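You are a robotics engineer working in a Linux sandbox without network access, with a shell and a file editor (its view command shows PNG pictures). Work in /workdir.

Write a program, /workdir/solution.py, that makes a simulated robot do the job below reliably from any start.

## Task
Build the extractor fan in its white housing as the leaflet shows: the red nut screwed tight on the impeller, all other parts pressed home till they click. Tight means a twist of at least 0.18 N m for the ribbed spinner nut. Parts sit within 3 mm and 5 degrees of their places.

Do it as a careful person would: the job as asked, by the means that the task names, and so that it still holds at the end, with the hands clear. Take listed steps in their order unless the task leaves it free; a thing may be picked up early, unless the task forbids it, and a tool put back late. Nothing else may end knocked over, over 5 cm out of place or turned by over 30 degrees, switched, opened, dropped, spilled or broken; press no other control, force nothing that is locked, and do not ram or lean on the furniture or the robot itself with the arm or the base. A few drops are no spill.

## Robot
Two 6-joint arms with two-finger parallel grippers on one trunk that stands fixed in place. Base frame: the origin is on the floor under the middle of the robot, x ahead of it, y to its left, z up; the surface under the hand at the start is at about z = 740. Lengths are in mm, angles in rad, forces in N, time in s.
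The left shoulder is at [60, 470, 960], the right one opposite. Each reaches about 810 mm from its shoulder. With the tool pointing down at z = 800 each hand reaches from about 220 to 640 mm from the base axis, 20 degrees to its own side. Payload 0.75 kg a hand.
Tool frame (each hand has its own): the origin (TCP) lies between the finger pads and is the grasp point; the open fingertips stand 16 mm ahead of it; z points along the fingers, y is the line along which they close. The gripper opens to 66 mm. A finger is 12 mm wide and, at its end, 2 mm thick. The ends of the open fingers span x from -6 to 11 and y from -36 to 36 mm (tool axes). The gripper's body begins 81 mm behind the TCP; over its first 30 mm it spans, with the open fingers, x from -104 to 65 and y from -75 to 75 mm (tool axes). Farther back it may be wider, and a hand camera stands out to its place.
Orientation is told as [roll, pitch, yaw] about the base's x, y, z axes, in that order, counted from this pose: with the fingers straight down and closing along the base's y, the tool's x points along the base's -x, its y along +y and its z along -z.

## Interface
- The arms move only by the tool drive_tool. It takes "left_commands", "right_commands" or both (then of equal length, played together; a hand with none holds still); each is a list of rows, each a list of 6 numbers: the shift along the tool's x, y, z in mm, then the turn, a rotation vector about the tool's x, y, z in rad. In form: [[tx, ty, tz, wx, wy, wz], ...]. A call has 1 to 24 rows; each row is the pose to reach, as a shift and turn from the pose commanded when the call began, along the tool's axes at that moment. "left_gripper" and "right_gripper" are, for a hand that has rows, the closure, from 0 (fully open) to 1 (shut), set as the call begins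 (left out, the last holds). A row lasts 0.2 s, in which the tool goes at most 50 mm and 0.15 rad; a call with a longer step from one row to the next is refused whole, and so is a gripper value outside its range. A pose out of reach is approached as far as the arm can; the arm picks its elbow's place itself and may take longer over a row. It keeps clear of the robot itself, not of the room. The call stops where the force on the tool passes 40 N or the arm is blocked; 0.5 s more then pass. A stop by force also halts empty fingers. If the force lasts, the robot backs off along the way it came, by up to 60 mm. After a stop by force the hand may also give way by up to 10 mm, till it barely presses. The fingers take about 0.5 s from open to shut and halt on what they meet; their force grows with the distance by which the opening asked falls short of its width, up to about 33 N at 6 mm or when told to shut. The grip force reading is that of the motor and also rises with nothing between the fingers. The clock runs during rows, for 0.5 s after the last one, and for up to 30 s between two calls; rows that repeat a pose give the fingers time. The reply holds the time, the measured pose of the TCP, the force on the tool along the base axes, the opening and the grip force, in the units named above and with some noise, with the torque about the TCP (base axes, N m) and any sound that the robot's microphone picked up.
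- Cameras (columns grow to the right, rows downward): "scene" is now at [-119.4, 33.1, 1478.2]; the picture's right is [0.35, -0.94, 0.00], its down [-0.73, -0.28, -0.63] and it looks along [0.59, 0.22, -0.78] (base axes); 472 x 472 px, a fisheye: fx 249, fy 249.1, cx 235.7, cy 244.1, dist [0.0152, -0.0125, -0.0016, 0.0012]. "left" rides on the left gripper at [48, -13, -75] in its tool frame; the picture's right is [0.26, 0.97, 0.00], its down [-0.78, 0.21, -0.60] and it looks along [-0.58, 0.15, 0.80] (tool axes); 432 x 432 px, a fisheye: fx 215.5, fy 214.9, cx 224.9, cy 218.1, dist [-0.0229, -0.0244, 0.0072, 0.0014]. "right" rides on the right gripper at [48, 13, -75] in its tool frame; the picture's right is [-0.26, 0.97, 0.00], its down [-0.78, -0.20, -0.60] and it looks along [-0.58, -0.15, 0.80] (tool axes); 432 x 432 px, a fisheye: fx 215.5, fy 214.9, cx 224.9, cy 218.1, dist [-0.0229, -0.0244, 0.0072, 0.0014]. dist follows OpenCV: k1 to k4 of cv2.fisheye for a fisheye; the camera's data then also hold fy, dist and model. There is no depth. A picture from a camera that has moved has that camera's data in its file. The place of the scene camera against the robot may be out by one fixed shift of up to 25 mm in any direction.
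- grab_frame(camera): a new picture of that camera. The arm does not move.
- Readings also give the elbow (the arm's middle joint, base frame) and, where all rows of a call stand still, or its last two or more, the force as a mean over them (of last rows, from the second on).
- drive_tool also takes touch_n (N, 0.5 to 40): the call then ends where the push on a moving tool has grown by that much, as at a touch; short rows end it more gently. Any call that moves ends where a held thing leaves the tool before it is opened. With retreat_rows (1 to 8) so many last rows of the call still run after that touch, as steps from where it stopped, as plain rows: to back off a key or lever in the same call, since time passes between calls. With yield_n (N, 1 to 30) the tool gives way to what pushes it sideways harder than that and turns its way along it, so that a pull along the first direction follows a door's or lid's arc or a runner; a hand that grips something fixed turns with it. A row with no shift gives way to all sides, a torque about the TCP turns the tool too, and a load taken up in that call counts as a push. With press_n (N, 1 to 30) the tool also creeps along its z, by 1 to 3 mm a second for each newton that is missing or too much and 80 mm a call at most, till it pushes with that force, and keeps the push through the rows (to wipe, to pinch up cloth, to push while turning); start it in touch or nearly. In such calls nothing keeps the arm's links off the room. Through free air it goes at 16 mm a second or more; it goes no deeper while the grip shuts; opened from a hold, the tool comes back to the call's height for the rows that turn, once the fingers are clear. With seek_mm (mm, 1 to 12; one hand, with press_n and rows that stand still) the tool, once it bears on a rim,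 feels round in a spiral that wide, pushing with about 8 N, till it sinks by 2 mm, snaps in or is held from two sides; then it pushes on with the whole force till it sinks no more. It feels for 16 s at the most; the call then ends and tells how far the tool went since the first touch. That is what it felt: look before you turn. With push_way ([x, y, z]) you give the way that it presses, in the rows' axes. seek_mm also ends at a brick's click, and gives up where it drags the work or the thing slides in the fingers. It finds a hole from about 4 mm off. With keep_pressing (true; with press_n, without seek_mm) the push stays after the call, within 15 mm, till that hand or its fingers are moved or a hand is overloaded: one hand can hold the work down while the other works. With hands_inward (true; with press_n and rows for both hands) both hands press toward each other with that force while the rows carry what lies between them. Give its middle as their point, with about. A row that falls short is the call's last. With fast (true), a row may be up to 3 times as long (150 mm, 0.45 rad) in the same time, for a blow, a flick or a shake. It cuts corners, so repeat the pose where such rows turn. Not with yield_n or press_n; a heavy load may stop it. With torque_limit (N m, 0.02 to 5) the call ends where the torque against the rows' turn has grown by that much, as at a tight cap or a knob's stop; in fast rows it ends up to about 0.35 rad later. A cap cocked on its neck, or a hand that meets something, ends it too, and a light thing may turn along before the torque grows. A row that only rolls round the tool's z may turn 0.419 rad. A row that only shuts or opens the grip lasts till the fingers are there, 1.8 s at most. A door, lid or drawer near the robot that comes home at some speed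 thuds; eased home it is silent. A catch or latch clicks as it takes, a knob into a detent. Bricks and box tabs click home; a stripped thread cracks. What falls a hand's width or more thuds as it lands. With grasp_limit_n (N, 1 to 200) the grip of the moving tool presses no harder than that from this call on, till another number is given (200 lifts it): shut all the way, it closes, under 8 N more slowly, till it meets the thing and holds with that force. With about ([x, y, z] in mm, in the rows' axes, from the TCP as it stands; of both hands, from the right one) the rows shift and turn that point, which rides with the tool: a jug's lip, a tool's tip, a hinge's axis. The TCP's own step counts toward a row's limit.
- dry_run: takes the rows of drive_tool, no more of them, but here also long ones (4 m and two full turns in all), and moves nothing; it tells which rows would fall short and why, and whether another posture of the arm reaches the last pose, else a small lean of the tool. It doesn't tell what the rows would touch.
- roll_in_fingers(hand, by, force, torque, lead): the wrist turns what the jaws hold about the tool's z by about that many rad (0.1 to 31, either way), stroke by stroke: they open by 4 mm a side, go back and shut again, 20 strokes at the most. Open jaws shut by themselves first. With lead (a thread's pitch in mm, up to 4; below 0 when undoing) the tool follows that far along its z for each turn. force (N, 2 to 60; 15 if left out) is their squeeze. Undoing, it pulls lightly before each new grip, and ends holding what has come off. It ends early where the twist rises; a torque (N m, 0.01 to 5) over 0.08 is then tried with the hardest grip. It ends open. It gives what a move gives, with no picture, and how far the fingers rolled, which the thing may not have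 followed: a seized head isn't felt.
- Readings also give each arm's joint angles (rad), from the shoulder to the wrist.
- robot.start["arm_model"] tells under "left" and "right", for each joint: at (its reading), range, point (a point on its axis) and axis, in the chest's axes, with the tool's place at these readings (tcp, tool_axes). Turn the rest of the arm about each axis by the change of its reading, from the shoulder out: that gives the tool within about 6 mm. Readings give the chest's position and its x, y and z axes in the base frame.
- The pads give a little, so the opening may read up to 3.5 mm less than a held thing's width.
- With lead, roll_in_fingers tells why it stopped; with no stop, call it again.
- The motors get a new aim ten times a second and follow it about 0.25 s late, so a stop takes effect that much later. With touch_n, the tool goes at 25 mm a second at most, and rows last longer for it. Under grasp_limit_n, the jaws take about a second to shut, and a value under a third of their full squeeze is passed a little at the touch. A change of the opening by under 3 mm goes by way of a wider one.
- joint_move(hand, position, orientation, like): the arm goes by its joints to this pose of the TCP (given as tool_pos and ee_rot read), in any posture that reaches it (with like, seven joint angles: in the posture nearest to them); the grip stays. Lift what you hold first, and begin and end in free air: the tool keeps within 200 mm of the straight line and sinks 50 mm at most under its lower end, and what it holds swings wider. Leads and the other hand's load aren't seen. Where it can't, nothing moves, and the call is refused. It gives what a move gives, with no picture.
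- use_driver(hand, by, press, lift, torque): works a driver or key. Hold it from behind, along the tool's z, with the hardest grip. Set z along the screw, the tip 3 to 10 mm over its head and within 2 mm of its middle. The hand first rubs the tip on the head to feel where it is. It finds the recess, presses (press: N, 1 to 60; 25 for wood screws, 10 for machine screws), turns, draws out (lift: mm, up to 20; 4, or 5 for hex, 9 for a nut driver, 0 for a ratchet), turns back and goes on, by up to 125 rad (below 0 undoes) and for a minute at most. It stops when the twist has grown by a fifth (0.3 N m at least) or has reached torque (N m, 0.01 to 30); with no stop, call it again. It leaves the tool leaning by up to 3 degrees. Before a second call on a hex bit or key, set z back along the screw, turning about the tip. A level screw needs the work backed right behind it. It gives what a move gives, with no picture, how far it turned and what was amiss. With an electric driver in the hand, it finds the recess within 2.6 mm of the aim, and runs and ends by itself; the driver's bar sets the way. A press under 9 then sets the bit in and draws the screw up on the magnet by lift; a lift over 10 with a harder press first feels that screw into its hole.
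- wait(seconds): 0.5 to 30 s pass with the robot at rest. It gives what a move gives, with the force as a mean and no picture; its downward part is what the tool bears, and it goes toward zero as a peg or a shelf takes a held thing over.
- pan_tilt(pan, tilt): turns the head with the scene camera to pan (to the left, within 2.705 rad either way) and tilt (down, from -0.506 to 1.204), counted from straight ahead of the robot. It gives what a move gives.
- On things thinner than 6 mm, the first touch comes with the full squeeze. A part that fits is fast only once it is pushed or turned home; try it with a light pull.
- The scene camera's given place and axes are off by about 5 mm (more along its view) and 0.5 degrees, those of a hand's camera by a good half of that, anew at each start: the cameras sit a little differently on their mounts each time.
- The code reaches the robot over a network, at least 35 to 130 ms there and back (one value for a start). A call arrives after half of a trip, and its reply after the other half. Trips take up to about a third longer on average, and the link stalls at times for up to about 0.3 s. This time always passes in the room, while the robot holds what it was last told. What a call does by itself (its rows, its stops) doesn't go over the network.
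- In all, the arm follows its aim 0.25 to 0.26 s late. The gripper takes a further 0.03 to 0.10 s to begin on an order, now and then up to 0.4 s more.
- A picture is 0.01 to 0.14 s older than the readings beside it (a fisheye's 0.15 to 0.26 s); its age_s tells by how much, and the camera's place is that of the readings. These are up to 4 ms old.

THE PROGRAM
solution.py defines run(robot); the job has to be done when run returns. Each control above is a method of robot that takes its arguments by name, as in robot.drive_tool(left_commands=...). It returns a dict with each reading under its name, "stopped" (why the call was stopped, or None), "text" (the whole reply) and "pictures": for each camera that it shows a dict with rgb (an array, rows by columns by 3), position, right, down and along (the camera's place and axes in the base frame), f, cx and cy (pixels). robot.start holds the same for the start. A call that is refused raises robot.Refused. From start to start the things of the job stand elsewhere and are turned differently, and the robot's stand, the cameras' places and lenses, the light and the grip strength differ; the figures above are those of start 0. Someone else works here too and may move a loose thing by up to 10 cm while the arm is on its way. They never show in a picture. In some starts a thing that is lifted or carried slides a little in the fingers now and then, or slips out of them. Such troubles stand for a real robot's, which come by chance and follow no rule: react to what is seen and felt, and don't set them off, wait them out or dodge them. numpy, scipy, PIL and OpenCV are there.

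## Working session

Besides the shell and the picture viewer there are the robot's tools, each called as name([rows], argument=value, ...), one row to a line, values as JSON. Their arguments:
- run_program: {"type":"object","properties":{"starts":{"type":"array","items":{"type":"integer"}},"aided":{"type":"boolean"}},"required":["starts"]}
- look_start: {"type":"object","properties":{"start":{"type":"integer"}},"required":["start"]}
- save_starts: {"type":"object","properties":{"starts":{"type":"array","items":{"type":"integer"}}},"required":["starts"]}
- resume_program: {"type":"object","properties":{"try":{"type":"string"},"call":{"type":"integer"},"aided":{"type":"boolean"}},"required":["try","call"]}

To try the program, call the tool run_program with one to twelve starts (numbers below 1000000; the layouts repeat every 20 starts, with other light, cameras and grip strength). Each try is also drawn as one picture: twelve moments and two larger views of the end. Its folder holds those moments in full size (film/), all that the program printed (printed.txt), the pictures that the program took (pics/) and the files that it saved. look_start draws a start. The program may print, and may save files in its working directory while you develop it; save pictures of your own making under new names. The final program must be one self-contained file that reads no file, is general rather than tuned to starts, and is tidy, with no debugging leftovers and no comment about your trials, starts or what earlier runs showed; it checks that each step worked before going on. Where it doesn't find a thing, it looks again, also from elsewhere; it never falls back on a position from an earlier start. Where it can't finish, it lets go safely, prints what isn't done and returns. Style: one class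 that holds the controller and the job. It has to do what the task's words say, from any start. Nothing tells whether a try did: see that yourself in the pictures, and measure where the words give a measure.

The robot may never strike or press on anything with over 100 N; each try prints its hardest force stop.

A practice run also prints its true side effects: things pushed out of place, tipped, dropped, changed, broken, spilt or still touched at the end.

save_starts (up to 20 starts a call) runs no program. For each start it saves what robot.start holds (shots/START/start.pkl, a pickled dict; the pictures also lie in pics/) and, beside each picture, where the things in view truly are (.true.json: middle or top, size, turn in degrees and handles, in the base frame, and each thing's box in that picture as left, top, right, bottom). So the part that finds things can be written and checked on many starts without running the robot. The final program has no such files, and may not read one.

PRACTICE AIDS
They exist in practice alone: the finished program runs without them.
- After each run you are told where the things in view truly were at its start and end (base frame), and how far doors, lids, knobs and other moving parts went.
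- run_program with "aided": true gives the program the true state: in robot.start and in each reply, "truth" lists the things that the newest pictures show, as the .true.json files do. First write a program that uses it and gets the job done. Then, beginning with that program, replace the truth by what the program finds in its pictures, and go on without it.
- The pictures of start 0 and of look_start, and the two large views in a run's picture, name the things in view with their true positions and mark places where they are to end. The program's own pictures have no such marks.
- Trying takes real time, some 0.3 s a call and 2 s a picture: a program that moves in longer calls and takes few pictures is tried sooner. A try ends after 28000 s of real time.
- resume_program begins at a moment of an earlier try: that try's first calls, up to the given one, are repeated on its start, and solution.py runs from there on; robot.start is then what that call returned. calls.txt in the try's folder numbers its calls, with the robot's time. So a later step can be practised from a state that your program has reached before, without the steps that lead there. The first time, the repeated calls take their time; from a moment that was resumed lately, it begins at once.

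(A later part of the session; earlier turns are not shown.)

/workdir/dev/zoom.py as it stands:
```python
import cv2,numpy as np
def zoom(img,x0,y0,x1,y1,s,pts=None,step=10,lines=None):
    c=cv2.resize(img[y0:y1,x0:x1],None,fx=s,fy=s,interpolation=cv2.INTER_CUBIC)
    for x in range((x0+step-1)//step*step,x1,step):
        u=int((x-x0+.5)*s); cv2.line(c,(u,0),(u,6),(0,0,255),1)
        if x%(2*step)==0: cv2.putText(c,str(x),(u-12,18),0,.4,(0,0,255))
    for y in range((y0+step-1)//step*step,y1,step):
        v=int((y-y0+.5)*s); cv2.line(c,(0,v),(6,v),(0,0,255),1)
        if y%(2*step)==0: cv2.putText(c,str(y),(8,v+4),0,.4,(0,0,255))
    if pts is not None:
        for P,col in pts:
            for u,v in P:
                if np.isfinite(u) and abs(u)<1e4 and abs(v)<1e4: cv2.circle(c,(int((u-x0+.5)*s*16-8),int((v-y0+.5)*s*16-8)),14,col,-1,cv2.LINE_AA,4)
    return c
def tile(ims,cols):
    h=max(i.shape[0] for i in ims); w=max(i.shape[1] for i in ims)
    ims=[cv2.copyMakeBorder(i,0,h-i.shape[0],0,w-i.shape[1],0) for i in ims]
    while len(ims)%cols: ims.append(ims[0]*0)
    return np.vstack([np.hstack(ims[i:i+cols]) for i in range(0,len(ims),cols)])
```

```bash
cd /workdir && cat src/e_seeing.py
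```

```text
    # ------------------------------------------------------------ seeing and calibrating

    def look(self, hand):
        """A picture from a hand at rest, with the camera's true pose and both hands as things that hide others."""
        arm = self.arms[hand]
        self.call('wait', seconds=.5)
        picture = make_picture(self.call('grab_frame', camera=hand)['pictures'][hand])
        picture.hand, picture.q = hand, arm.q.copy()
        picture.pose = self.tool(hand) @ arm.mount
        picture.blockers = [(body, T, 1.5) for body, T in self.hand_bodies(hand)[:2] + self.hand_bodies(OTHER[hand])]
        self.note('picture', picture)
        return picture

    def viewpoint(self, hand, target, distance, axes, below=0.):
        """The tool pose with these axes whose camera sees `target` from that far, `below` degrees under its axis."""
        camera = pose(axes) @ self.arms[hand].mount
        sight = rotation(np.radians(below) * axes[:, 1]) @ camera[:3, 2]
        return pose(axes, target - distance * sight - camera[:3, 3])

    def sight_housing(self, picture, rough):
        """Fits the housing in a picture and keeps the camera's pose against it for the calibration."""
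        T, loose = self.housing, np.array([30, 30, 30, .2, .2, .2])
        if rough:
            edges, pixels = slide_into_place(picture, HOUSING, T, 44, (-.1, -.05, 0, .05, .1), (.92, 1, 1.08))
            if pixels is None:
                return False
            T = pose_from_pixels(picture, edges.points, pixels, T, np.array([3, 3, 3, .006, .006, .006]))
        found = fit([picture], HOUSING, T, loose, (10, 7, 5, 3, 2, 2) if rough else (6, 4, 2.5, 2))
        self.note('housing', picture.hand, found.share, found.count)
        if found.share < .45 or found.count < 80:
            return False
        noise = np.linalg.inv(found.information + np.diag(loose ** -2)) + np.diag([.2] * 3 + [.001] * 3) ** 2
        self.sightings.append(Record(hand=picture.hand, q=picture.q, seen=inverse(picture.pose) @ found.pose,
                                     whiten=np.linalg.cholesky(np.linalg.inv(noise)).T))
        return True

    def calibrate(self):
        """Fits joint offsets, camera mounts and the housing's pose to all sightings."""
        spread = np.r_[30, 30, 4, .05, np.tile([.03, .02, .04, .08, .08, .08, 2, 2, 2, .006, .006, .006], 2)]
        sagged = [self.true_angles(s.hand, s.q, 0.) for s in self.sightings]

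        def unpack(x):
            housing = pose(rot_z(x[3]), x[:3] + [575, 0, TABLE + PLATE])
            return housing, {hand: (x[at:at + 6], MOUNT[hand] @ from_twist(x[at + 6:at + 12]))
                             for hand, at in zip(HANDS, (4, 16))}

        def errors(x):
            housing, arms = unpack(x)
            return np.array([s.whiten @ to_twist(inverse(forward(s.hand, q + arms[s.hand][0]) @ arms[s.hand][1] @ s.seen)
                                                 @ housing) for s, q in zip(self.sightings, sagged)])

        x, trust = np.zeros(len(spread)), np.ones(len(self.sightings))
        for turn in range(6):
            error = errors(x)
            slope = np.stack([(errors(x + nudge) - error) * 1e3 for nudge in np.diag(spread) * 1e-3], -1)
            if turn > 1:
                trust = 1 / np.sqrt(1 + norm(error) ** 2 / 25)
            slope = (slope * trust[:, None, None]).reshape(-1, len(x))
            pull = slope.T @ (error * trust[:, None]).ravel() + x / spread
            x = x - spread * np.linalg.solve(slope.T @ slope + np.eye(len(x)), pull)
        self.housing, arms = unpack(x)
        for hand, arm in self.arms.items():
            arm.offset, arm.mount = arms[hand]
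        self.note('calibrated', x[:4], np.degrees(x[4:10]), x[10:13], np.degrees(x[16:22]), x[22:25], norm(error))

    def rest(self, hand):
        self.go(hand, pose(leaning(-20 * SIDE[hand], 10), [400, 330 * SIDE[hand], 980]), OPENING)

    def learn_arms(self):
        """Looks at the housing from many sides with each hand, and calibrates on that."""
        views = ((40, 20, 0, 300), (5, 15, 10, 260), (40, 25, 0, 190), (75, 20, -10, 230), (40, 5, -25, 220),
                 (10, 30, 0, 170), (45, 35, 20, 210), (70, 10, 15, 190), (35, 10, 0, 170))
        for hand in HANDS:
            self.reset_aim(hand)
            self.rest(hand)
        for hand in HANDS:
            side = SIDE[hand]
            for number, (heading, lean, sway, distance) in enumerate(views):
                goal = self.viewpoint(hand, self.housing[:3, 3], distance, leaning(-side * heading, lean, side * sway))
                goal[2, 3] = max(goal[2, 3], TABLE + PLATE + 70)
                while not self.reachable(hand, goal):
                    goal[:2, 3] += 5 * unit(SHOULDER[hand] - goal[:3, 3])[:2]
                self.follow(hand, self.way(hand, self.tool(hand), goal, 35.))
                if self.sight_housing(self.look(hand), rough=number < 5):
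                    self.calibrate()
            self.rest(hand)

    # ------------------------------------------------------------ finding things

    def model(self, name):
        return stand_model(self.stock) if name == 'stand' else MODELS[name]

    def hiders(self, ignore=()):
        """What may hide a part from a camera."""
        return [(body, T, 1.) for name, T in self.places.items() if name not in ignore
                for body in MODELS[name].bodies or [MODELS[name].hull]]

    def spot(self, pictures, name, places):
        """Searches these places on the table for a part; notes where it stands, if the pictures leave no doubt."""
        model = self.model(name)
        for picture in pictures:
            if picture.classes is None:
                picture.blockers = picture.blockers + [(HOUSING.hull, self.housing, 3.)]
                picture.classes = colour_classes(picture, TABLE)
        yaws = np.arange(-6, 6) * np.pi / 12 if model.period == np.pi else [0]
        score, T = search(pictures, model, places, yaws, 1)[0]
        guesses = [T @ start for start in model.starts] + ([self.places[name]] if name in self.places else [])
        found = max((self.refine(pictures, name, guess, (8, 6, 4, 2.5, 1.5), rise=1.) for guess in guesses),
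                    key=lambda option: option.count * option.share)
        self.note('spot', name, score, found.share, found.count, found.pose)
        if score < .2 or found.share < .3:
            return False
        self.places[name] = found.pose
        return True

    def refine(self, pictures, name, T, reaches=(5, 3, 2, 1.5), rise=2.):
        """Fits a part that stands on the table."""
        model = self.model(name)
        spread = np.array([6, 6, rise, 1e-6, 1e-6, .3 if model.period else 1e-6])
        prior = pose(T[:3, :3], np.r_[T[:2, 3], TABLE])
        return fit(pictures, model, T, spread, reaches, self.hiders([name]), prior)

    def survey(self, hand, names):
        """Looks over one side of the table from above."""
        side, pictures = SIDE[hand], []
        for place, heading, lean in (((400, 300, 1000), 10, -10), ((470, 380, 980), 10, 0), ((400, 250, 1000), 50, -10)):
            self.go(hand, pose(leaning(-side * heading, lean), np.multiply(place, [1, side, 1])), OPENING)
            pictures.append(self.look(hand))
        for name in names:
            self.places.pop(name, None)
        places = grid(np.arange(280, 850, 4.), np.arange(-60, 580, 4.) * side, TABLE)
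        return all([self.spot(pictures, name, places) for name in names])

    def align(self, picture, blockers):
        """Corrects a picture's camera pose by what it shows of the housing, or of the cover on it."""
        model = MODELS['cover'] if 'cover' in self.done else HOUSING
        found = fit([picture], model, self.housing, np.array([1, 1, 1, .004, .004, .004]), (5, 3, 2, 1.5), blockers)
        self.note('align', picture.hand, found.share, found.count, to_twist(inverse(self.housing) @ found.pose) * [1, 1, 1, 57, 57, 57])
        if found.count > 40:
            picture.pose = self.housing @ inverse(found.pose) @ picture.pose

    def watch(self, hand, target, busy):
        """Brings a hand to where its camera sees `target`, clear of the other hand at the poses `busy`."""
        worker = self.arms[OTHER[hand]]
        others = [(body, T) for T in busy for body in finger_bodies(OPENING) + HAND_BODIES] + self.obstacles()
        others += [(MODELS[worker.part].hull, T @ worker.held) for T in busy if worker.part]
        for distance in (170, 200, 230, 270):
            for heading, lean in product((60, 75, 45, 90, 30), (37, 45, 30, 20)):
                goal = self.viewpoint(hand, target, distance, leaning(-SIDE[hand] * heading, lean), 12)
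                if self.reachable(hand, goal) and self.room(goal, OPENING, others) > 22:
                    self.note('watch', hand, distance, heading, lean)
                    self.go(hand, goal, OPENING)
                    return self.bear(hand)
        self.rest(hand)

    def measure(self, name, T, cameras, spread, others=()):
        """Fits a part near pose T, or one of the `others`, in new pictures, as seen against the housing; or None."""
        model = MODELS[name]
        pictures = [self.look(camera) for camera in cameras]
        hiders = self.hiders([name, 'cover'])
        for picture in pictures:
            self.align(picture, [(model.hull, T, 2.)] + hiders)
        if 'cover' in self.done:
            hiders += [(tooth, self.housing, 0.) for tooth in MODELS['cover'].teeth]
        spread = np.array(spread) * [1, 1, 1, 1, 1, model.period > 0]
        fits = [fit(pictures, model, guess, spread, (8, 5, 3, 2, 1.5), hiders) for guess in (T, *others)]
        found = max(fits, key=lambda option: option.count * option.share * (1.15 if option is fits[0] else 1))
        self.note('measure', name, found.share, found.count, to_twist(inverse(T) @ found.pose) * [1, 1, 1, 57, 57, 57],
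                  inverse(self.housing) @ found.pose, [int(f.count * f.share) for f in fits])
        return found.pose if found.share > .4 and found.count > 12 else None

    def measure_held(self, hand, cameras=HANDS):
        """Finds how a part sits in the fingers, in which it may have slid or turned."""
        arm = self.arms[hand]
        self.bear(hand)
        tool = self.tool(hand)
        slat = arm.part in SLATS
        slides = [tool @ pose(rot_y(angle), TIP - rot_y(angle) @ TIP) @ arm.held for angle in (-.12, .12)]
        slides += [tool @ arm.held @ shift(y=y) for y in (-12, -6, 6, 12) if slat] + [shift(z=-6) @ tool @ arm.held]
        spread = [1, 4, 3, .06, .003, .006] if slat else [4, 4, 4, .06, .06, .06]
        found = self.measure(arm.part, tool @ arm.held, cameras, spread, slides)
        if found is not None:
            arm.held = inverse(self.tool(hand)) @ found
        return found is not None
```

```bash
cd /workdir && cat src/f_handling.py
```

```text
    # ------------------------------------------------------------ picking up and putting down

    def plan_grip(self, hand, name, fitting=True):
        """The best grip on a part where it stands, and with `fitting` one that serves at its seat too; or None."""
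        job, place = JOBS[name], self.places[name]
        obstacles, toward = self.obstacles([name]), bearing(hand, place[:3, 3])
        square = MODELS[name].period == np.pi
        if square:
            along = toward + wrap(np.degrees(yaw_of(place)) - toward, 180)
            headings = [(along + turn, abs(turn)) for turn in range(-24, 25, 3)
                        if abs(turn) < 7 or not fitting]
        else:
            headings = [(toward + turn, abs(turn) / 25) for turn in range(-70, 71, 10)]
        options = []
        for (heading, cost), (rank, lean), spare in product(headings, enumerate(job.leans), (34, 18)):
            part = pose(rot_z(np.radians(heading)), place[:3, 3])
            goal = pose(leaning(heading, lean), apply(part, job.corner) - leaning(heading, lean) @ TIP)
            if self.reachable(hand, goal):
                grip = Record(goal=goal, width=min(job.across + spare, OPENING),
                              held=inverse(goal) @ (part if square else place))
                room = self.room(goal, grip.width, obstacles)
                if room > 0:
                    options.append((cost + rank - spare / 10 - 4 * min(room, 9), grip))
        return next((grip for _, grip in sorted(options, key=lambda option: option[0])
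                     if not fitting or self.seat_for(hand, name, grip.held) is not None), None)

    def pose_for(self, hand, name, held, place, ignore=()):
        """A held part's pose at a place, turned so that the arm reaches it best and has room there; or None."""
        upright = pose(held[:3, :3].T)
        for turn in (0, 12, -12, 24, -24, 40, -40):
            T = pose(rot_z(np.radians(bearing(hand, place) + turn - heading_of(upright))), place)
            if self.suits(hand, name, T @ inverse(held), ignore):
                return T

    def suits(self, hand, name, tool, ignore=()):
        """Whether the hand reaches this pose easily and can let go of the part there."""
        obstacles = self.obstacles([name, 'motor', 'impeller', *ignore])
        return (self.reachable(hand, tool, bend=.3) and self.reachable(hand, shift(z=30) @ tool)
                and self.room(tool, min(JOBS[name].across + JOBS[name].play, OPENING), obstacles) > 1)

    def seat_for(self, hand, name, held):
        """A held part's pose in the fan, or None if the hand can't put it there with this grip."""
        seat = self.housing @ shift(*JOBS[name].seat)
        if MODELS[name].period != np.pi:
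            return self.pose_for(hand, name, held, seat[:3, 3], ['housing'] * (JOBS[name].seat[2] < 0))
        if self.suits(hand, name, seat @ inverse(held)):
            return seat

    def pick(self, hand, name, fitting=True):
        """Goes to a part, making sure on the way that it is still there, and grips it."""
        arm, job = self.arms[hand], JOBS[name]
        for _ in range(4):
            first = self.plan_grip(hand, name, fitting)
            if not first:
                break
            self.go(hand, shift(z=70) @ first.goal, OPENING)
            pictures = [self.look(hand)]
            around = grid(np.arange(-120, 121, 3.), np.arange(-120, 121, 3.), 0) + [*self.places[name][:2, 3], TABLE]
            if not self.spot(pictures, name, around):
                del self.places[name]
                break
            grip = self.plan_grip(hand, name, fitting)
            if not grip or norm(grip.goal[:3, 3] - first.goal[:3, 3]) > 25:
                continue
            relative = inverse(self.places[name]) @ grip.goal
            self.go(hand, shift(z=30) @ grip.goal, grip.width)
            for height in (6, 0):
                pictures.append(self.look(hand))
                found = self.refine(pictures, name, self.places[name])
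                self.note('near', name, found.share, found.count, self.refine(pictures[-1:], name, found.pose).share, found.pose)
                self.places[name] = found.pose
                if height:
                    self.move(hand, shift(z=height) @ found.pose @ relative)
            self.settle(hand, self.places[name] @ relative, across=1., along=1., turn=.02)
            self.bear(hand, width=job.across + 10, rest=0)
            self.set_jaws(hand, 0, 3, grasp_limit_n=200)
            self.note('gripped', name, arm.width)
            if -5 < arm.width - job.across < (1 if fitting else 14):
                gripped = self.places.pop(name) @ relative @ grip.held
                arm.part, arm.gripped, arm.held = name, arm.width, inverse(self.tool(hand)) @ gripped
                arm.held[1, 3] = grip.held[1, 3]
                return
            self.set_jaws(hand, grip.width)
        raise Setback(f'the {name} could not be picked up')

    def fetch(self, name):
        """Takes a part in the hand that fits it, by way of a handier place if need be. Gives its seat."""
        hand = JOBS[name].hand
        if not self.plan_grip(hand, name):
            helper = next((helper for helper in (hand, OTHER[hand]) if self.plan_grip(helper, name, False)), None)
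            if not helper:
                raise Setback(f'the {name} stands where no hand can take it')
            self.rest(OTHER[helper])
            self.pick(helper, name, False)
            self.put_down(helper)
            self.rest(helper)
        self.pick(hand, name)
        return self.seat_for(hand, name, self.arms[hand].held)

    def release(self, hand):
        """Lets go of the held part where it is, and lifts the hand off it."""
        arm = self.arms[hand]
        self.bear(hand)
        name, arm.part = arm.part, None
        self.places[name] = self.tool(hand) @ arm.held
        self.set_jaws(hand, min(arm.gripped + JOBS[name].play, OPENING))
        self.move(hand, shift(z=35) @ self.tool(hand))

    def put_down(self, hand):
        """Stands the held part on a free spot that both hands reach."""
        arm = self.arms[hand]
        size = norm(MODELS[arm.part].hull.corners[:, :2]).max()
        spots = grid((400, 370, 430), (0, 40, -40, 80, -80, 140 * SIDE[hand]), TABLE)
        places = (self.pose_for(hand, arm.part, arm.held, spot) for spot in spots
                  if min(distance(body, T, spot[None] + [0, 0, 10]) for body, T in self.obstacles()) > size + 40)
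        place = next((place for place in places if place is not None), None)
        if place is None:
            raise Setback(f'there is no room to put the {arm.part} down')
        self.go(hand, shift(z=25) @ place @ inverse(arm.held), speed=25)
        self.approach(hand, place, 5, within=2.)
        self.lower(hand, place, -4, 2., step=2.)
        self.release(hand)

    # ------------------------------------------------------------ putting in

    def offset(self, hand, seat):
        """How far the held part is shifted and turned from its seat."""
        return to_twist(inverse(seat) @ self.tool(hand) @ self.arms[hand].held)

    def step_to(self, hand, part, force=None):
        """One short move that takes the held part to a pose, bearing down with `force` if that is given."""
        arm = self.arms[hand]
        return self.follow(hand, [self.motor_angles(hand, part @ inverse(arm.held), arm.q)], force=force)

    def approach(self, hand, seat, height, within=.7, turn=.012):
        """Brings the held part down, or up, to `height` above its seat, and lines it up there."""
        arm = self.arms[hand]
        if self.offset(hand, seat)[2] > height + 9:
            self.move(hand, shift(z=height + 6) @ seat @ inverse(arm.held), speed=10)
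        self.step_to(hand, shift(z=height + .4 * max(self.offset(hand, seat)[2] - height, 0)) @ seat)
        return self.settle(hand, shift(z=height) @ seat @ inverse(arm.held), within, turn=turn, point=arm.held[:3, 3])

    def lower(self, hand, seat, until, limit, force=0., step=3.):
        """Lowers the held part toward its seat till it is at height `until`, snaps in, or bears `limit` N."""
        height, catches = self.offset(hand, seat)[2], self.catches
        for _ in range(40):
            if height < until or self.catches > catches:
                break
            moved = self.step_to(hand, shift(z=height - (step if force < 6 else 1)) @ seat, force)
            before, height = height, self.offset(hand, seat)[2]
            self.note('lower', force, self.offset(hand, seat) * [1, 1, 1, 57, 57, 57], self.arms[hand].width)
            if not moved:
                break
            if before - height < .3 * step:
                if force >= limit:
                    break
                force = min(force + max(2.5, force / 4), limit)
            elif before - height > .8 * step:
                force = max(force - 2.5, 0)
        return height

    def swung(self, hand, T, way):
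        """Pose T after the arm's waist has swung it so many mm to the left."""
        return turned(T, rot_z(way / norm((T[:3, 3] - SHOULDER[hand])[:2])), SHOULDER[hand])

    def sweep(self, hand, seat, start, until):
        """Draws the held part, bearing lightly, from `start` mm beside its seat across it, till it sinks or has passed.

        Only the waist turns for this: it is the softest joint, so the part stays where its seat catches it.
        """
        catches, aside = self.catches, self.swung(hand, seat, np.sign(start))[:3, 3] - seat[:3, 3]
        for way in np.sign(start) * np.arange(0, -22, -3):
            place = (self.tool(hand) @ self.arms[hand].held - seat)[:3, 3]
            self.note('sweep', way, place)
            if place[2] < until or place @ aside < -3 or self.catches > catches:
                break
            self.step_to(hand, shift(z=place[2] - 2) @ self.swung(hand, seat, way), 2.5)

    def present(self, hand, seat):
        """Holds the part over its seat, where both cameras measure it."""
        arm = self.arms[hand]
        height = JOBS[arm.part].hover
        hover = shift(z=height) @ seat @ inverse(arm.held)
        self.watch(OTHER[hand], apply(seat, [0, 0, height]), [shift(z=z) @ hover for z in (-height, 0, 20, 40)])
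        self.go(hand, hover, speed=25)
        self.settle(hand, hover, across=2, along=3, turn=.03, tries=3)
        if not self.measure_held(hand):
            raise Setback(f'the {arm.part} was not seen in the fingers')

    def insert(self, hand, seat):
        """Feels the held part past the rim of its seat and pushes it on: a slat part of the way, others right home."""
        name, catches = self.arms[hand].part, self.catches
        job, outward = JOBS[name], unit((seat[:3, 3] - SHOULDER[hand]) * [1, 1, 0])
        entered = job.rim - 5
        tries = ((0, 0), (0, 2), (1.3, 2), (-1.3, 2), (0, -2), (2.4, 2), (-2.4, 2))
        for out, aside in tries[name in SLATS:]:
            aim = shift(*out * outward) @ seat
            self.approach(hand, self.swung(hand, aim, aside), job.rim + 3)
            self.lower(hand, self.swung(hand, aim, aside), entered, 2.5, step=2.5)
            if aside and self.catches == catches:
                self.sweep(hand, aim, aside, entered)
            if self.catches == catches:
                self.lower(hand, aim, entered, min(job.limit, 8), 2.5)
            if self.catches == catches and name not in SLATS and self.offset(hand, seat)[2] < job.rim - 1:
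                self.lower(hand, aim, -6, job.limit, 2.5)
            if self.catches > catches:
                return
            if self.offset(hand, seat)[2] < entered + 1 and (name not in SLATS or self.slat_entered(hand, seat)):
                return
        raise Setback(f'the {name} did not go into its seat')

    def press(self, hand, point, axes, limit=22.):
        """Presses straight down on a point with the shut fingers till something snaps in."""
        arm = self.arms[hand]
        goal, seat = pose(axes, point - axes @ TIP), pose(None, point)
        self.go(hand, shift(z=22) @ goal, 0)
        arm.held = inverse(goal) @ seat
        self.approach(hand, seat, 5, within=1.)
        self.lower(hand, seat, -6, limit)
        self.bear(hand)
        self.move(hand, shift(z=25) @ self.tool(hand))
```

```bash
cd /workdir && cat src/g_job.py src/h_slats.py src/i_build.py
```

```text
    # ------------------------------------------------------------ the nut

    def nut_grip(self, hand, axis, turn):
        """The tool pose around the nut on the shaft, `turn` degrees off the arm's own direction."""
        axes = leaning(bearing(hand, axis) + turn, 50)
        return pose(axes, axis + 3 * unit(axes[:, 2] * [1, 1, 0]) - axes @ TIP)

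    def arc(self, hand, axis, degrees, rise=0.):
        """A path that turns the hand about a vertical line."""
        start, path = self.tool(hand), [self.arms[hand].q]
        for part in np.linspace(0, 1, int(abs(degrees) / 5.5) + 2)[1:]:
            T = shift(z=rise * part) @ turned(start, rot_z(np.radians(degrees * part)), axis)
            path.append(self.motor_angles(hand, T, path[-1]))
        return path[1:]

    def stroke(self, hand, height, torque=None):
        """Turns the nut on by one stroke, lightly or, with `torque`, firmly. Tells whether that twist was reached."""
        first, last = (-6, -36) if torque else (32, -32)
        axis = apply(self.housing @ shift(*JOBS['nut'].seat), [0, 0, height + 2])
        goal, tool = self.nut_grip(hand, axis, first), self.tool(hand)
        self.follow(hand, self.arc(hand, axis, heading_of(goal) - heading_of(tool), (goal - tool)[2, 3]))
        self.settle(hand, goal, 1.2, 1.2, .02 if torque else .04, tries=4)
        self.bear(hand, 1., width=0, grasp_limit_n=7.5)
        if torque:
            self.bear(hand, 4.)
            self.set_jaws(hand, 0, 2, grasp_limit_n=200)
        self.follow(hand, self.arc(hand, axis, last - first), force=4. if torque else 2.,
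                    **({'torque_limit': torque} if torque else {}))
        reached = 'torque' in self.stop
        self.note('stroke', torque, reached, self.arms[hand].width, apply(self.tool(hand), TIP) - axis)
        self.set_jaws(hand, 34, 1)
        return reached

    def nut_height(self, height):
        """How far the nut on the shaft still stands off the impeller."""
        seat = self.housing @ shift(*JOBS['nut'].seat)
        found = self.measure('nut', seat @ shift(z=height), HANDS, [2, 2, 3, .02, .02, 0])
        if found is None or norm((found - seat)[:2, 3]) > 3:
            self.places.pop('nut', None)
            raise Setback('the nut is not on the shaft')
        self.places['nut'] = found
        return (found - seat)[2, 3]

    def fit_nut(self, name):
        hand = JOBS[name].hand
        seat = self.fetch(name)
        self.present(hand, seat)
        self.set_jaws(hand, 0, 3, grasp_limit_n=1.5)
        self.measure_held(hand)
        self.approach(hand, seat, 13, .5)
        for _ in range(2):
            self.lower(hand, seat, 6.5, 0, step=1.5)
        self.arms[hand].part = None
        self.set_jaws(hand, 34, 2)
        height = self.nut_height(8.)
        self.note('checkpoint', 'nuton')
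        for _ in range(20):
            strokes = int(np.clip(height / .25, 1, 6))
            for count in range(strokes):
                self.stroke(hand, height - .2 * count)
            before, height = height, self.nut_height(height - .2 * strokes)
            if height < .4 or (height < 1.5 and before - height < .05 * strokes):
                break
        for _ in range(2):
            self.stroke(hand, 0.)
        self.note('checkpoint', 'nutdown')
        stops = 0
        for _ in range(24):
            stops += self.stroke(hand, 0., .15 if stops < 2 else .35) or stops >= 2
            self.note('nut', _nut(self))
            if stops == 5:
                break
        self.nut_height(0.)
        self.move(hand, shift(z=35) @ self.tool(hand))

    # ------------------------------------------------------------ the slats

    def least_sway(self, hand, slat, held, elbow):
        """By how many degrees a held slat has to tip about its length for the hand to reach this place; or None."""
        for sway in sorted(range(-20, 21, 2), key=abs):
            tool = tipped(slat, sway, 0, 10) @ inverse(held)
            if all(self.reachable(hand, shift(z=z) @ tool, elbow=elbow) for z in (0, 25)):
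                return sway

    def plan_slat(self, hand, name):
        """The grip on the next slat in the stand that needs the least tipping there and in the cover; or None."""
        job, options = JOBS[name], []
        notch = self.places['stand'] @ shift(NOTCHES[self.stock[0]], 0, 10)
        for lean, along, start in product(job.leans, (0, 15, 30, 48), turns(2, 2 * np.pi)):
            axes = leaning(-90, lean)
            held = inverse(pose(axes, job.corner + [0, along, 0] - axes @ TIP))
            sways = [self.least_sway(hand, notch @ start, held, .45),
                     self.least_sway(hand, self.housing @ shift(*job.seat), held, .55)]
            if None not in sways:
                goal = tipped(notch @ start, sways[0], 0, 14) @ inverse(held)
                turn = abs(wrap(heading_of(goal) + 90, 360))
                options.append((abs(sways[0]) + abs(sways[1]) + along / 12 + abs(lean - 42) / 20 + turn / 90,
                                Record(goal=goal, held=held, sway=sways[1], square=not sways[0])))
        return min(options, key=lambda option: option[0])[1] if options else None

    def pick_slat(self, hand, name):
        arm = self.arms[hand]
        grip = self.plan_slat(hand, name)
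        self.go(hand, shift(z=90) @ grip.goal, 22)
        pictures = [self.look(hand)]
        found = self.refine(pictures, 'stand', self.places['stand'], (8, 5, 3, 2, 1.5))
        self.note('near', 'stand', found.share, found.count, found.pose)
        self.places['stand'] = found.pose
        grip = self.plan_slat(hand, name)
        relative = inverse(self.places['stand']) @ grip.goal
        self.move(hand, shift(z=16) @ grip.goal)
        pictures.append(self.look(hand))
        found = self.refine(pictures, 'stand', self.places['stand'])
        self.note('near', 'stand', found.share, found.count, found.pose)
        self.places['stand'] = found.pose
        self.move(hand, shift(z=4) @ found.pose @ relative, speed=10)
        self.settle(hand, found.pose @ relative, across=1., along=1., turn=.015)
        self.bear(hand, rest=0)
        self.set_jaws(hand, 0 if grip.square else 3.5, 4, grasp_limit_n=200)
        self.note('gripped', name, arm.width, self.tool(hand))
        self.stock = self.stock[1:]
        arm.part, arm.gripped, arm.held = name, arm.width, grip.held
        self.move(hand, shift(z=30) @ self.tool(hand), speed=8)
        self.set_jaws(hand, 0, 2)
        return grip.sway

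    def slat_entered(self, hand, seat):
        """Whether both ends of the held slat are down in their slots; if not, it is lifted and measured anew."""
        arm = self.arms[hand]
        found = self.measure(arm.part, self.tool(hand) @ arm.held, [OTHER[hand]], [.2, 1, 3, .06, .003, .002])
        if found is not None and apply(inverse(seat) @ found, [[0, -60, 0], [0, 60, 0]])[:, 2].max() < 10:
            return True
        self.move(hand, shift(z=22) @ self.tool(hand), speed=5)
        self.present(hand, seat)
        return False

    def fit_slat(self, name):
        hand, catches = JOBS[name].hand, self.catches
        sway = self.pick_slat(hand, name)
        seat = self.housing @ shift(*JOBS[name].seat)
        self.present(hand, tipped(seat, sway, 0))
        self.insert(hand, tipped(seat, sway, 0))
        self.release(hand)
        self.places[name] = seat
        self.measure(name, seat, HANDS, [.5, 1, 5, .06, .003, .003])
        self.note('checkpoint', name[:3] + 'in')
        if self.catches == catches:
            top = apply(seat, [0, 0, 20])
            axes = leaning(bearing(OTHER[hand], top), 55)
            self.press(OTHER[hand], top + 4 * unit(axes[:, 2] * [1, 1, 0]) - [0, 0, 1], axes)
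        self.note('RESULT', name, self.catches - catches)

    # ------------------------------------------------------------ the job

    def fit_part(self, name):
        job, catches = JOBS[name], self.catches
        hand = job.hand
        seat = self.fetch(name)
        self.present(hand, seat)
        self.insert(hand, seat)
        self.release(hand)
        self.places[name] = seat
        if name == 'impeller':
            self.measure(name, seat, HANDS, [3, 3, 3, .05, .05, .05])
        elif self.catches == catches:
            self.note('checkpoint', name + 'in')
            top = apply(seat, [0, job.corner[1], MODELS[name].hull.corners[:, 2].max()])
            self.press(hand, top, leaning(bearing(hand, top) + 20 * SIDE[hand], 42))
        self.note('RESULT', name, self.catches - catches)
```

```bash
cd /workdir && cat lg.sh st.sh dev/ed.py dev/lib.py dev/vh.py; ls runs | tail -12; ls runs/035_start2* | head -30
```

```text
#!/bin/bash
grep -v -E "housing (left|right)|picture|calibrated| go |align|watch${2:+|$2}" /workdir/runs/$1*/log.txt | cut -d' ' -f2- | tr -s ' ' | cut -c1-190
#!/bin/bash
for d in /workdir/runs/$1*; do echo "$(basename $d): $(grep -E "RESULT|Error|stopped in|heard: .*(pop|thud|crack)|Setback" $d/log.txt | grep -v 'torque grew' | sed -E 's/^[0-9.]+ //; s/ RESULT / /; s/ slat//; s/\(the readings.*//; s/; the comm.*//' | tr -s ' ' | cut -c1-200 | tr '\n' ';')"; done
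def sub(p,old,new):
    s=open(p).read(); assert old in s,(p,old); open(p,'w').write(s.replace(old,new,1))
def cut(p,a,b,new):
    s=open(p).read(); i=s.index(a); j=s.index(b,i) if b else len(s); open(p,'w').write(s[:i]+new+s[j:])
A,B,C,D,E,F,G,H,I=['/workdir/src/'+n+'.py' for n in 'a_geometry b_vision c_models d_control e_seeing f_handling g_job h_slats i_build'.split()]
import sys,glob,pickle,os
sys.path.insert(0,'/workdir/dev')
open('/tmp/all.py','w').write(''.join(open(f).read() for f in sorted(glob.glob('/workdir/src/[a-y]_*.py'))));exec(compile(open('/tmp/all.py').read(),'/tmp/all.py','exec'))
from zoom import tile
np.set_printoptions(precision=2,suppress=True,linewidth=200,legacy='1.25')
def load(run,replace=False):
    d=pickle.load(open(glob.glob(f'/workdir/runs/{run}*')[0]+'/dump.pkl','rb'))
    P=[Record(**p) for p in d['pics']]
    for p in P: p.rgb=p.rgb.astype(np.float32)
    b=FanBuilder.__new__(FanBuilder); b.__dict__.update(d['state']); d['b']=b
    if replace:
        for p in P:
            if hasattr(p,'hand'): p.tool=forward(p.hand,b.true_angles(p.hand,p.q)); p.pose=p.tool@b.arms[p.hand].mount
    return P,d
def view(p,centre,half,size=400,up=(0,0,1),marks=(),gain=1.):
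    """pinhole crop looking at centre, half-size in mm, upright"""
    eye=p.pose[:3,3]; z=unit(np.asarray(centre,float)-eye); x=unit(np.cross(z,up)); y=np.cross(z,x); dist=norm(np.asarray(centre)-eye)
    u=(np.arange(size)+.5-size/2)/(size/2)*half
    X=np.asarray(centre)+u[None,:,None]*x+u[:,None,None]*y
    uv=project(p,X).astype(np.float32)
    im=cv2.remap(p.rgb,uv[...,0],uv[...,1],cv2.INTER_CUBIC)
    im=np.clip(255*(np.clip(im,0,255)/255)**(1/gain),0,255).astype(np.uint8)[...,::-1].copy()
    for pts,col in marks:
        d=np.asarray(pts)-eye
        if not len(d): continue
        d=d/(d@z)[:,None]*dist
        for a,b in zip(d@x,d@y):
            if abs(a)<half and abs(b)<half: cv2.circle(im,(int((a/half+1)*size/2*16-8),int((b/half+1)*size/2*16-8)),12,col,-1,cv2.LINE_AA,4)
    cv2.putText(im,'%s%d d%d'%(getattr(p,'hand','s')[0],getattr(p,'index',0),dist),(2,12),0,.45,(0,255,255))
    return im
def show(ims,cols,name='a'): cv2.imwrite(f'/workdir/v/{name}.png',tile(ims,cols))
def outline(p,model,T,col=(0,255,0),blockers=(),spacing=2.):
    return (apply(T,edge_points(p,model,T,blockers,spacing).points),col)
def crop_ray(p,centre,half,u,v,size=400):
    eye=p.pose[:3,3]; z=unit(np.asarray(centre,float)-eye); x=unit(np.cross(z,(0,0,1))); y=np.cross(z,x)
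    return eye,unit(np.asarray(centre)+((u%size)/size*2-1)*half*x+((v%size)/size*2-1)*half*y-eye)
def tri(rs):
    A=sum(np.eye(3)-np.outer(d,d) for e,d in rs); b=sum((np.eye(3)-np.outer(d,d))@e for e,d in rs); X=np.linalg.solve(A,b)
    return X,np.array([norm(np.cross(X-e,d)) for e,d in rs])
def on_axis(ray,xy,r=0.):
    """height where the ray meets the near side of a vertical cylinder (r=0: the axis)"""
    e,d=ray; t=(np.asarray(xy)-e[:2])@d[:2]/(d[:2]@d[:2])-r/norm(d[:2]); return (e+t*d)[2]
def on_z(ray,z):
    e,d=ray; return e+d*(z-e[2])/d[2]
def fit_dims(make,x0,pics,T,spread,free=None,reaches=(3,2,1.5,1.5),cam=.003,blockers=(),hold=2.):
    """fits model dimensions (dict) with the pose and small camera turns"""
    x=dict(x0); free=list(x) if free is None else free; pics=[Record(**vars(p)) for p in pics]; told=[p.pose.copy() for p in pics]; T0=T.copy()
    for reach in reaches:
        m=make(x); E=[match_edges(p,edge_points(p,m,T,blockers,2.),reach) for p in pics]
        rows=[];res=[];W=[]; n=len(free)+6+3*len(pics)
        for i,(p,e) in enumerate(zip(pics,E)):
            err=edge_error(p,e,T); J=np.zeros((len(err),n))
            for k,key in enumerate(free):
                e2=edge_points(p,make({**x,key:x[key]+.15}),T,blockers,.25); e1=edge_points(p,m,T,blockers,.25)
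                from scipy.spatial import cKDTree
                f=lambda ee:(lambda j:((ee.pixels[j]-e.pixels)*e.normal).sum(1))(cKDTree(np.c_[ee.points,ee.normal*3,ee.colour*3]).query(np.c_[e.points,e.normal*3,e.colour*3])[1])
                J[:,k]=np.clip((f(e2)-f(e1))/.15,-4,4)
            for k in range(6): J[:,len(free)+k]=(err-edge_error(p,e,T@from_twist(np.eye(6)[k]*1e-4)))/1e-4
            for k in range(3):
                q=Record(**vars(p)); q.pose=p.pose@from_twist(np.eye(6)[3+k]*1e-4); J[:,len(free)+6+3*i+k]=(err-edge_error(q,e,T))/1e-4
            rows.append(J);res.append(err);W.append(e.weight/(1+(err/(reach/3))**2))
        J=np.vstack(rows);r=np.concatenate(res);W=np.concatenate(W)
        sp=np.r_[[hold]*len(free),np.maximum(spread,1e-6),[cam]*3*len(pics)]
        cur=np.r_[[x[k]-x0[k] for k in free],to_twist(inverse(T0)@T),np.concatenate([to_twist(inverse(a)@p.pose)[3:] for a,p in zip(told,pics)])]
        Hs=J.T@(J*W[:,None])+np.diag(sp**-2.); dx=np.linalg.solve(Hs,J.T@(W*r)-cur/sp**2)
        for k,key in enumerate(free): x[key]+=dx[k]
        T=T@from_twist(dx[len(free):len(free)+6])
        for i,p in enumerate(pics): p.pose=p.pose@from_twist(np.r_[0,0,0,dx[len(free)+6+3*i:][:3]])
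    sd=np.sqrt(np.diag(np.linalg.inv(Hs)))
    print(' '.join('%s=%.2f(%.2f)'%(k,x[k],s) for k,s in zip(free,sd)),'| at',T[:3,3],'yaw %.1f'%np.degrees(yaw_of(T)),'rms %.2f'%np.sqrt((W*r*r).sum()/W.sum()))
    return x,T,pics
def ortho(p,T,x0,x1,y0,y1,s,z=0.,gain=1.,grid=10):
    xs=np.arange(x1,x0,-1/s); ys=np.arange(y1,y0,-1/s); Y,X=np.meshgrid(ys,xs)
    uv=project(p,apply(T,np.stack([X,Y,np.full_like(X,z)],-1))).astype(np.float32)
    im=cv2.remap(p.rgb,uv[...,0],uv[...,1],cv2.INTER_CUBIC); im=(255*(np.clip(im,0,255)/255)**(1/gain)).astype(np.uint8)[...,::-1].copy()
    if grid:
        for x in range(int(np.ceil(x0/grid))*grid,int(x1)+1,grid):
            for y in range(int(np.ceil(y0/grid))*grid,int(y1)+1,grid): cv2.circle(im,(int(round((y1-y)*s)),int(round((x1-x)*s))),2 if x==0 or y==0 else 1,(0,0,255),-1)
    return im
import json
def truth(start):
    T={}
    for f in glob.glob(f'/workdir/shots/{start%20}/pics/*.true.json'):
        for t in json.load(open(f))['things']: T[(t['name'],tuple(t['centre']))]=t
    out={}
    for key,nm in (('motor','motor'),('impeller','impeller'),('nut','nut'),('capac','capacitor'),('timer','timer'),('switch','switch'),('cover','cover'),('grille','slat')):
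        L=sorted([t for (n,c),t in T.items() if key in n],key=lambda t:t['centre'][0])
        for i,t in enumerate(L): out[nm+(str(i) if nm=='slat' else '')]=pose(rot_z(np.radians(t['yaw']+90)),[*t['centre'][:2],t['foot_top_z'][0]])
    return out
# vh.py run half cols idx... : crops around held/placed part; idx may be i:name
from lib import *
P,d=load(sys.argv[1]); b=d['b']; half=float(sys.argv[2]); cols=int(sys.argv[3]); ims=[]
for a in sys.argv[4:]:
    i,*n=a.split(':'); p=P[int(i)]
    if n: name=n[0]; T=next((q.places[name] for q in P[int(i)+1:]+[b] if name in q.places),None) if len(n)<2 else p.places[name]
    else:
        h=[h for h in HANDS if p.held[h][0]][0]; name=p.held[h][0]
        later=[q for q in P[int(i)+1:] if q.held[h][0]==name and abs(q.held[h][1]-p.held[h][1]).max()>0]
        T=p.tools[h]@(later[0].held[h][1] if later else b.arms[h].held if b.arms[h].part==name else p.held[h][1])
    m=MODELS[name]; c=apply(T,[0,0,m.hull.corners[:,2].max()/2])
    ims.append(view(p,c,half,1500//max(cols,3),marks=[outline(p,m,T,spacing=4),outline(p,HOUSING,b.housing,(255,0,255),spacing=4)]))
show(ims,cols)
031_start0
032_start0
033_start0
034_start0
035_start10
035_start11
035_start17
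035_start19
035_start2
035_start4
035_start8
035_start9
calls.txt
ck_capacitor.pkl
ck_cover.pkl
ck_survey.pkl
ck_switch.pkl
ck_timer.pkl
dump.pkl
film
film.png
log.txt
pics
printed.txt
solution.py
```

```bash
cd /workdir && grep -n "" runs/035_start2/log.txt | awk -F: '{ $1=""; print }' | sed -n '/checkpoint cover/,$p' | grep -v "picture\|align" | cut -c1-200 | head -90
```

```text
 352.6 c272 checkpoint cover
 352.6 c272 go left 47.09 0.00 T[521.9 340.3 866.7 -62.6 108.9  34.7]
    truth cover 580 0 827 y-90 t0
 360.5 c276 near stand 0.86 404 T[598.6 358.3 740.6  -0.   -0.  -30. ]
 363.6 c279 near stand 0.69 629 T[598.4 358.1 741.1  -0.    0.  -29.9]
 365.9 c281 settled left 1 [-0.52  0.1  -0.15 -0.01 -0.07 -0.04]
 368.3 c283 gripped first slat 4.00 T[522.6 337.4 778.  -63.1 108.8  34.8]
 371.1 c285 watch right 170 45 45
 371.1 c285 go right 35.09 0.00 T[556.4 -32.  905.3 -52.4 126.5  21.7]
 374.9 c287 go left 18.76 85.05 T[616.   60.7 889.3  92.7  88.4 -45.1]
 392.7 c294 settled left 3 [  2.58  -3.16 -73.36  -6.49   1.1   -1.37]
    truth slat 579 369 760 y-120 t0; slat 603 355 760 y-120 t0; slat 617 86 898 y-104 t114; slat 627 341 760 y-120 t0; slat 651 326 760 y-120 t0; slat stand 603 355 748 y-120 t0
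 396.2 c299 measure first slat 0.41 62 [-1.26 10.44 -1.17  0.84 -0.02  0.16] T[ 35.1  16.2 117.7   7.6  -6.7   1.3] [19, 11, 15, 9, 16, 25, 20, 23]
 408.3 c309 settled left 8 [ -0.89 -18.29 -76.43  -7.61   1.32  -2.35]
 409.5 c310 lower 0.00 [10.79 18.28 91.7   7.79 -1.42  1.54] 4.00
 410.5 c311 lower 2.50 [10.78 18.27 91.61  7.79 -1.42  1.55] 4.00
 410.5 c311 sweep 0 [ 2.17 19.83 92.23]
 411.4 c312 sweep -3 [ 2.07 19.79 92.02]
 412.4 c313 sweep -6 [ 1.31 14.96 63.84]
 413.4 c314 sweep -9 [-3.89 -3.66 45.64]
 414.4 c315 lower 2.50 [17.34 16.03 32.86 -0.47  0.37  1.91] 4.00
 415.6 c316 lower 0.00 [3.97 7.47 3.8  1.27 0.25 0.75] 4.00
    truth slat 624 108 854 y-95 t165
 416.7 c318 measure first slat 0.31 27 [-0.01 -0.14 -3.36 -0.96 -0.    0.  ] T[41.9  7.4 29.9  0.3 -5.8  0.8] [8]
 418.6 c319 watch right 170 45 45
 418.6 c319 go right 36.81 0.00 T[556.4 -32.  905.3 -52.4 126.5  21.7]
 420.8 c321 go left 20.14 15.00 T[617.7  50.7 889.7  92.3  87.8 -45.9]
 426.8 c327 settled left 3 [-4.57  2.2  -6.75  1.22  1.78 -0.86]
    truth slat 626 104 889 y-92 t165
    truth slat 626 104 888 y-92 t165
 430.1 c332 measure first slat 0.35 35 [  0.15 -16.23   3.6   -0.9   -0.     0.02] T[ 49.  -15.   71.1  -2.3  -8.5   1.3] [2, 5, 6, 12, 4, 1, 1, 7]
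 run 1493 experiment 1510 fit_slat 1426 insert 1270 slat_entered 1418 present 1250 Error Setback('the first slat was not seen in the fingers')
```

View /workdir/runs/035_start2/film.png

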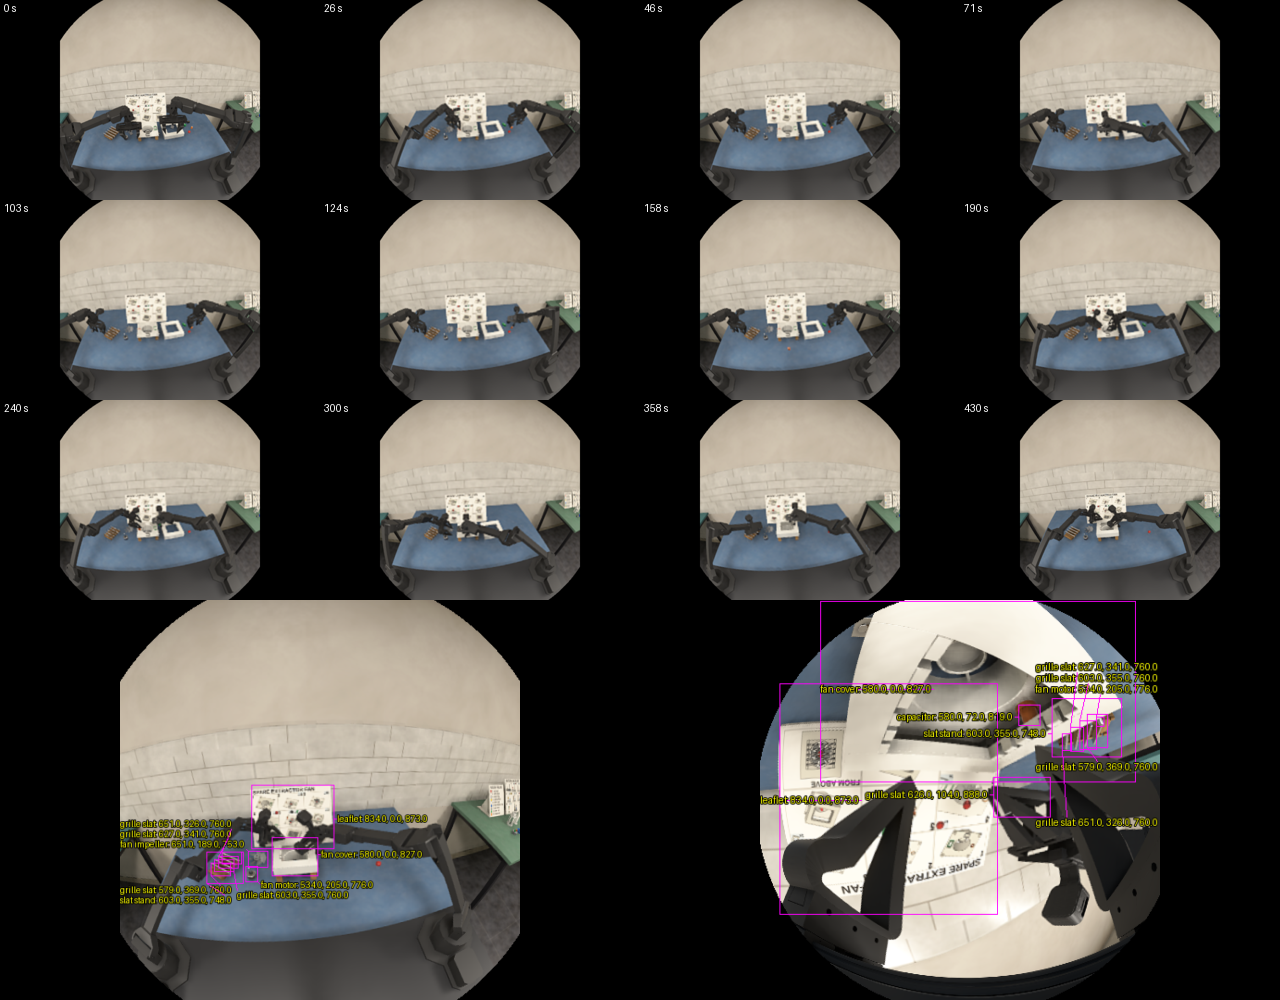

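```bash
cd /workdir && cat dev/rd.py; python3 dev/rd.py 035_start2 left 284 300 2>&1 | cut -c1-220; grep -n "c28[5-9]\|c29[0-9]" runs/035_start2/log.txt | grep '!!'
```

```text
# rd.py run hand first last(relative to end if negative)
from lib import *
P,d=load(sys.argv[1]); h=sys.argv[2]; R=d['replies']
import re
log=open(glob.glob(f'/workdir/runs/{sys.argv[1]}*')[0]+'/log.txt').read(); 
base=int(sys.argv[5]) if len(sys.argv)>5 else 0
for i,(k,kw,r) in enumerate(R):
    n=i+1+base
    if k!='grab_frame' and int(sys.argv[3])<=n<=int(sys.argv[4]): print(n,k[:5],len(kw.get(h+'_commands',[])),r['time'],r[h+'_tool_pos'],np.degrees(r[h+'_ee_rot']).round(0),r[h+'_force'],r[h+'_grip_width'],np.round(r[h+'_joint angles'],2)[[1,3,5]],(r['stopped'] or '')[:20])
284 drive 5 370.1 [527.9, 319.4, 808.2] [  1. -58.  54.] [8.7, -6.2, -6.4] 4.0 [0.81 1.54 1.23] 
285 drive 2 371.1 [527.8, 319.6, 808.4] [  1. -58.  54.] [7.8, -6.3, -7.0] 4.0 [0.81 1.54 1.23] 
286 drive 0 373.9 [527.5, 320.0, 808.8] [  1. -58.  54.] [5.6, -4.8, -6.3] 4.0 [0.8  1.55 1.23] 
287 drive 0 374.9 [527.4, 320.1, 809.0] [  1. -58.  54.] [6.2, -4.3, -6.8] 4.0 [0.8  1.55 1.23] 
288 drive 9 378.4 [527.4, 322.8, 974.7] [  2. -59.  54.] [-0.4, 2.3, -6.6] 4.0 [0.49 1.48 1.42] 
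289 drive 24 384.0 [572.9, 141.6, 945.9] [ -7.  -9. -31.] [-6.5, 3.8, -0.8] 4.0 [1.04 0.26 1.69] 
290 drive 16 387.8 [614.1, 48.9, 968.3] [  17.  -55. -104.] [-4.4, 1.9, -4.6] 4.0 [1.2  0.15 1.26] 
291 drive 7 389.8 [615.6, 50.9, 967.9] [  19.  -52. -105.] [14.4, -7.5, 4.3] 4.0 [1.25 0.04 1.29] 
292 drive 2 390.7 [610.6, 50.6, 957.1] [  16.  -48. -102.] [13.5, -7.6, 6.8] 4.0 [1.25 0.04 1.32] 
293 drive 2 391.7 [610.6, 50.6, 957.1] [  16.  -48. -102.] [13.4, -6.9, 4.9] 4.0 [1.25 0.04 1.32] 
294 drive 2 392.7 [610.6, 50.5, 957.2] [  16.  -48. -102.] [11.6, -7.0, 5.4] 4.0 [1.25 0.03 1.32] 
295 drive 3 393.9 [610.4, 51.5, 952.0] [  15.  -48. -102.] [-11.0, 5.0, -4.0] 4.0 [1.25 0.04 1.32] 
296 wait 0 395.0 [610.5, 51.5, 951.9] [  15.  -48. -102.] [-10.6, 4.6, -4.1] 4.0 [1.25 0.04 1.32] 
298 wait 0 396.2 [610.6, 51.6, 951.8] [  15.  -48. -102.] [-8.3, 3.9, -4.8] 4.0 [1.25 0.04 1.32] 
300 drive 10 399.4 [615.3, 55.7, 955.6] [  16.  -48. -102.] [13.0, -6.7, 5.0] 4.0 [1.25 0.03 1.31] 
```

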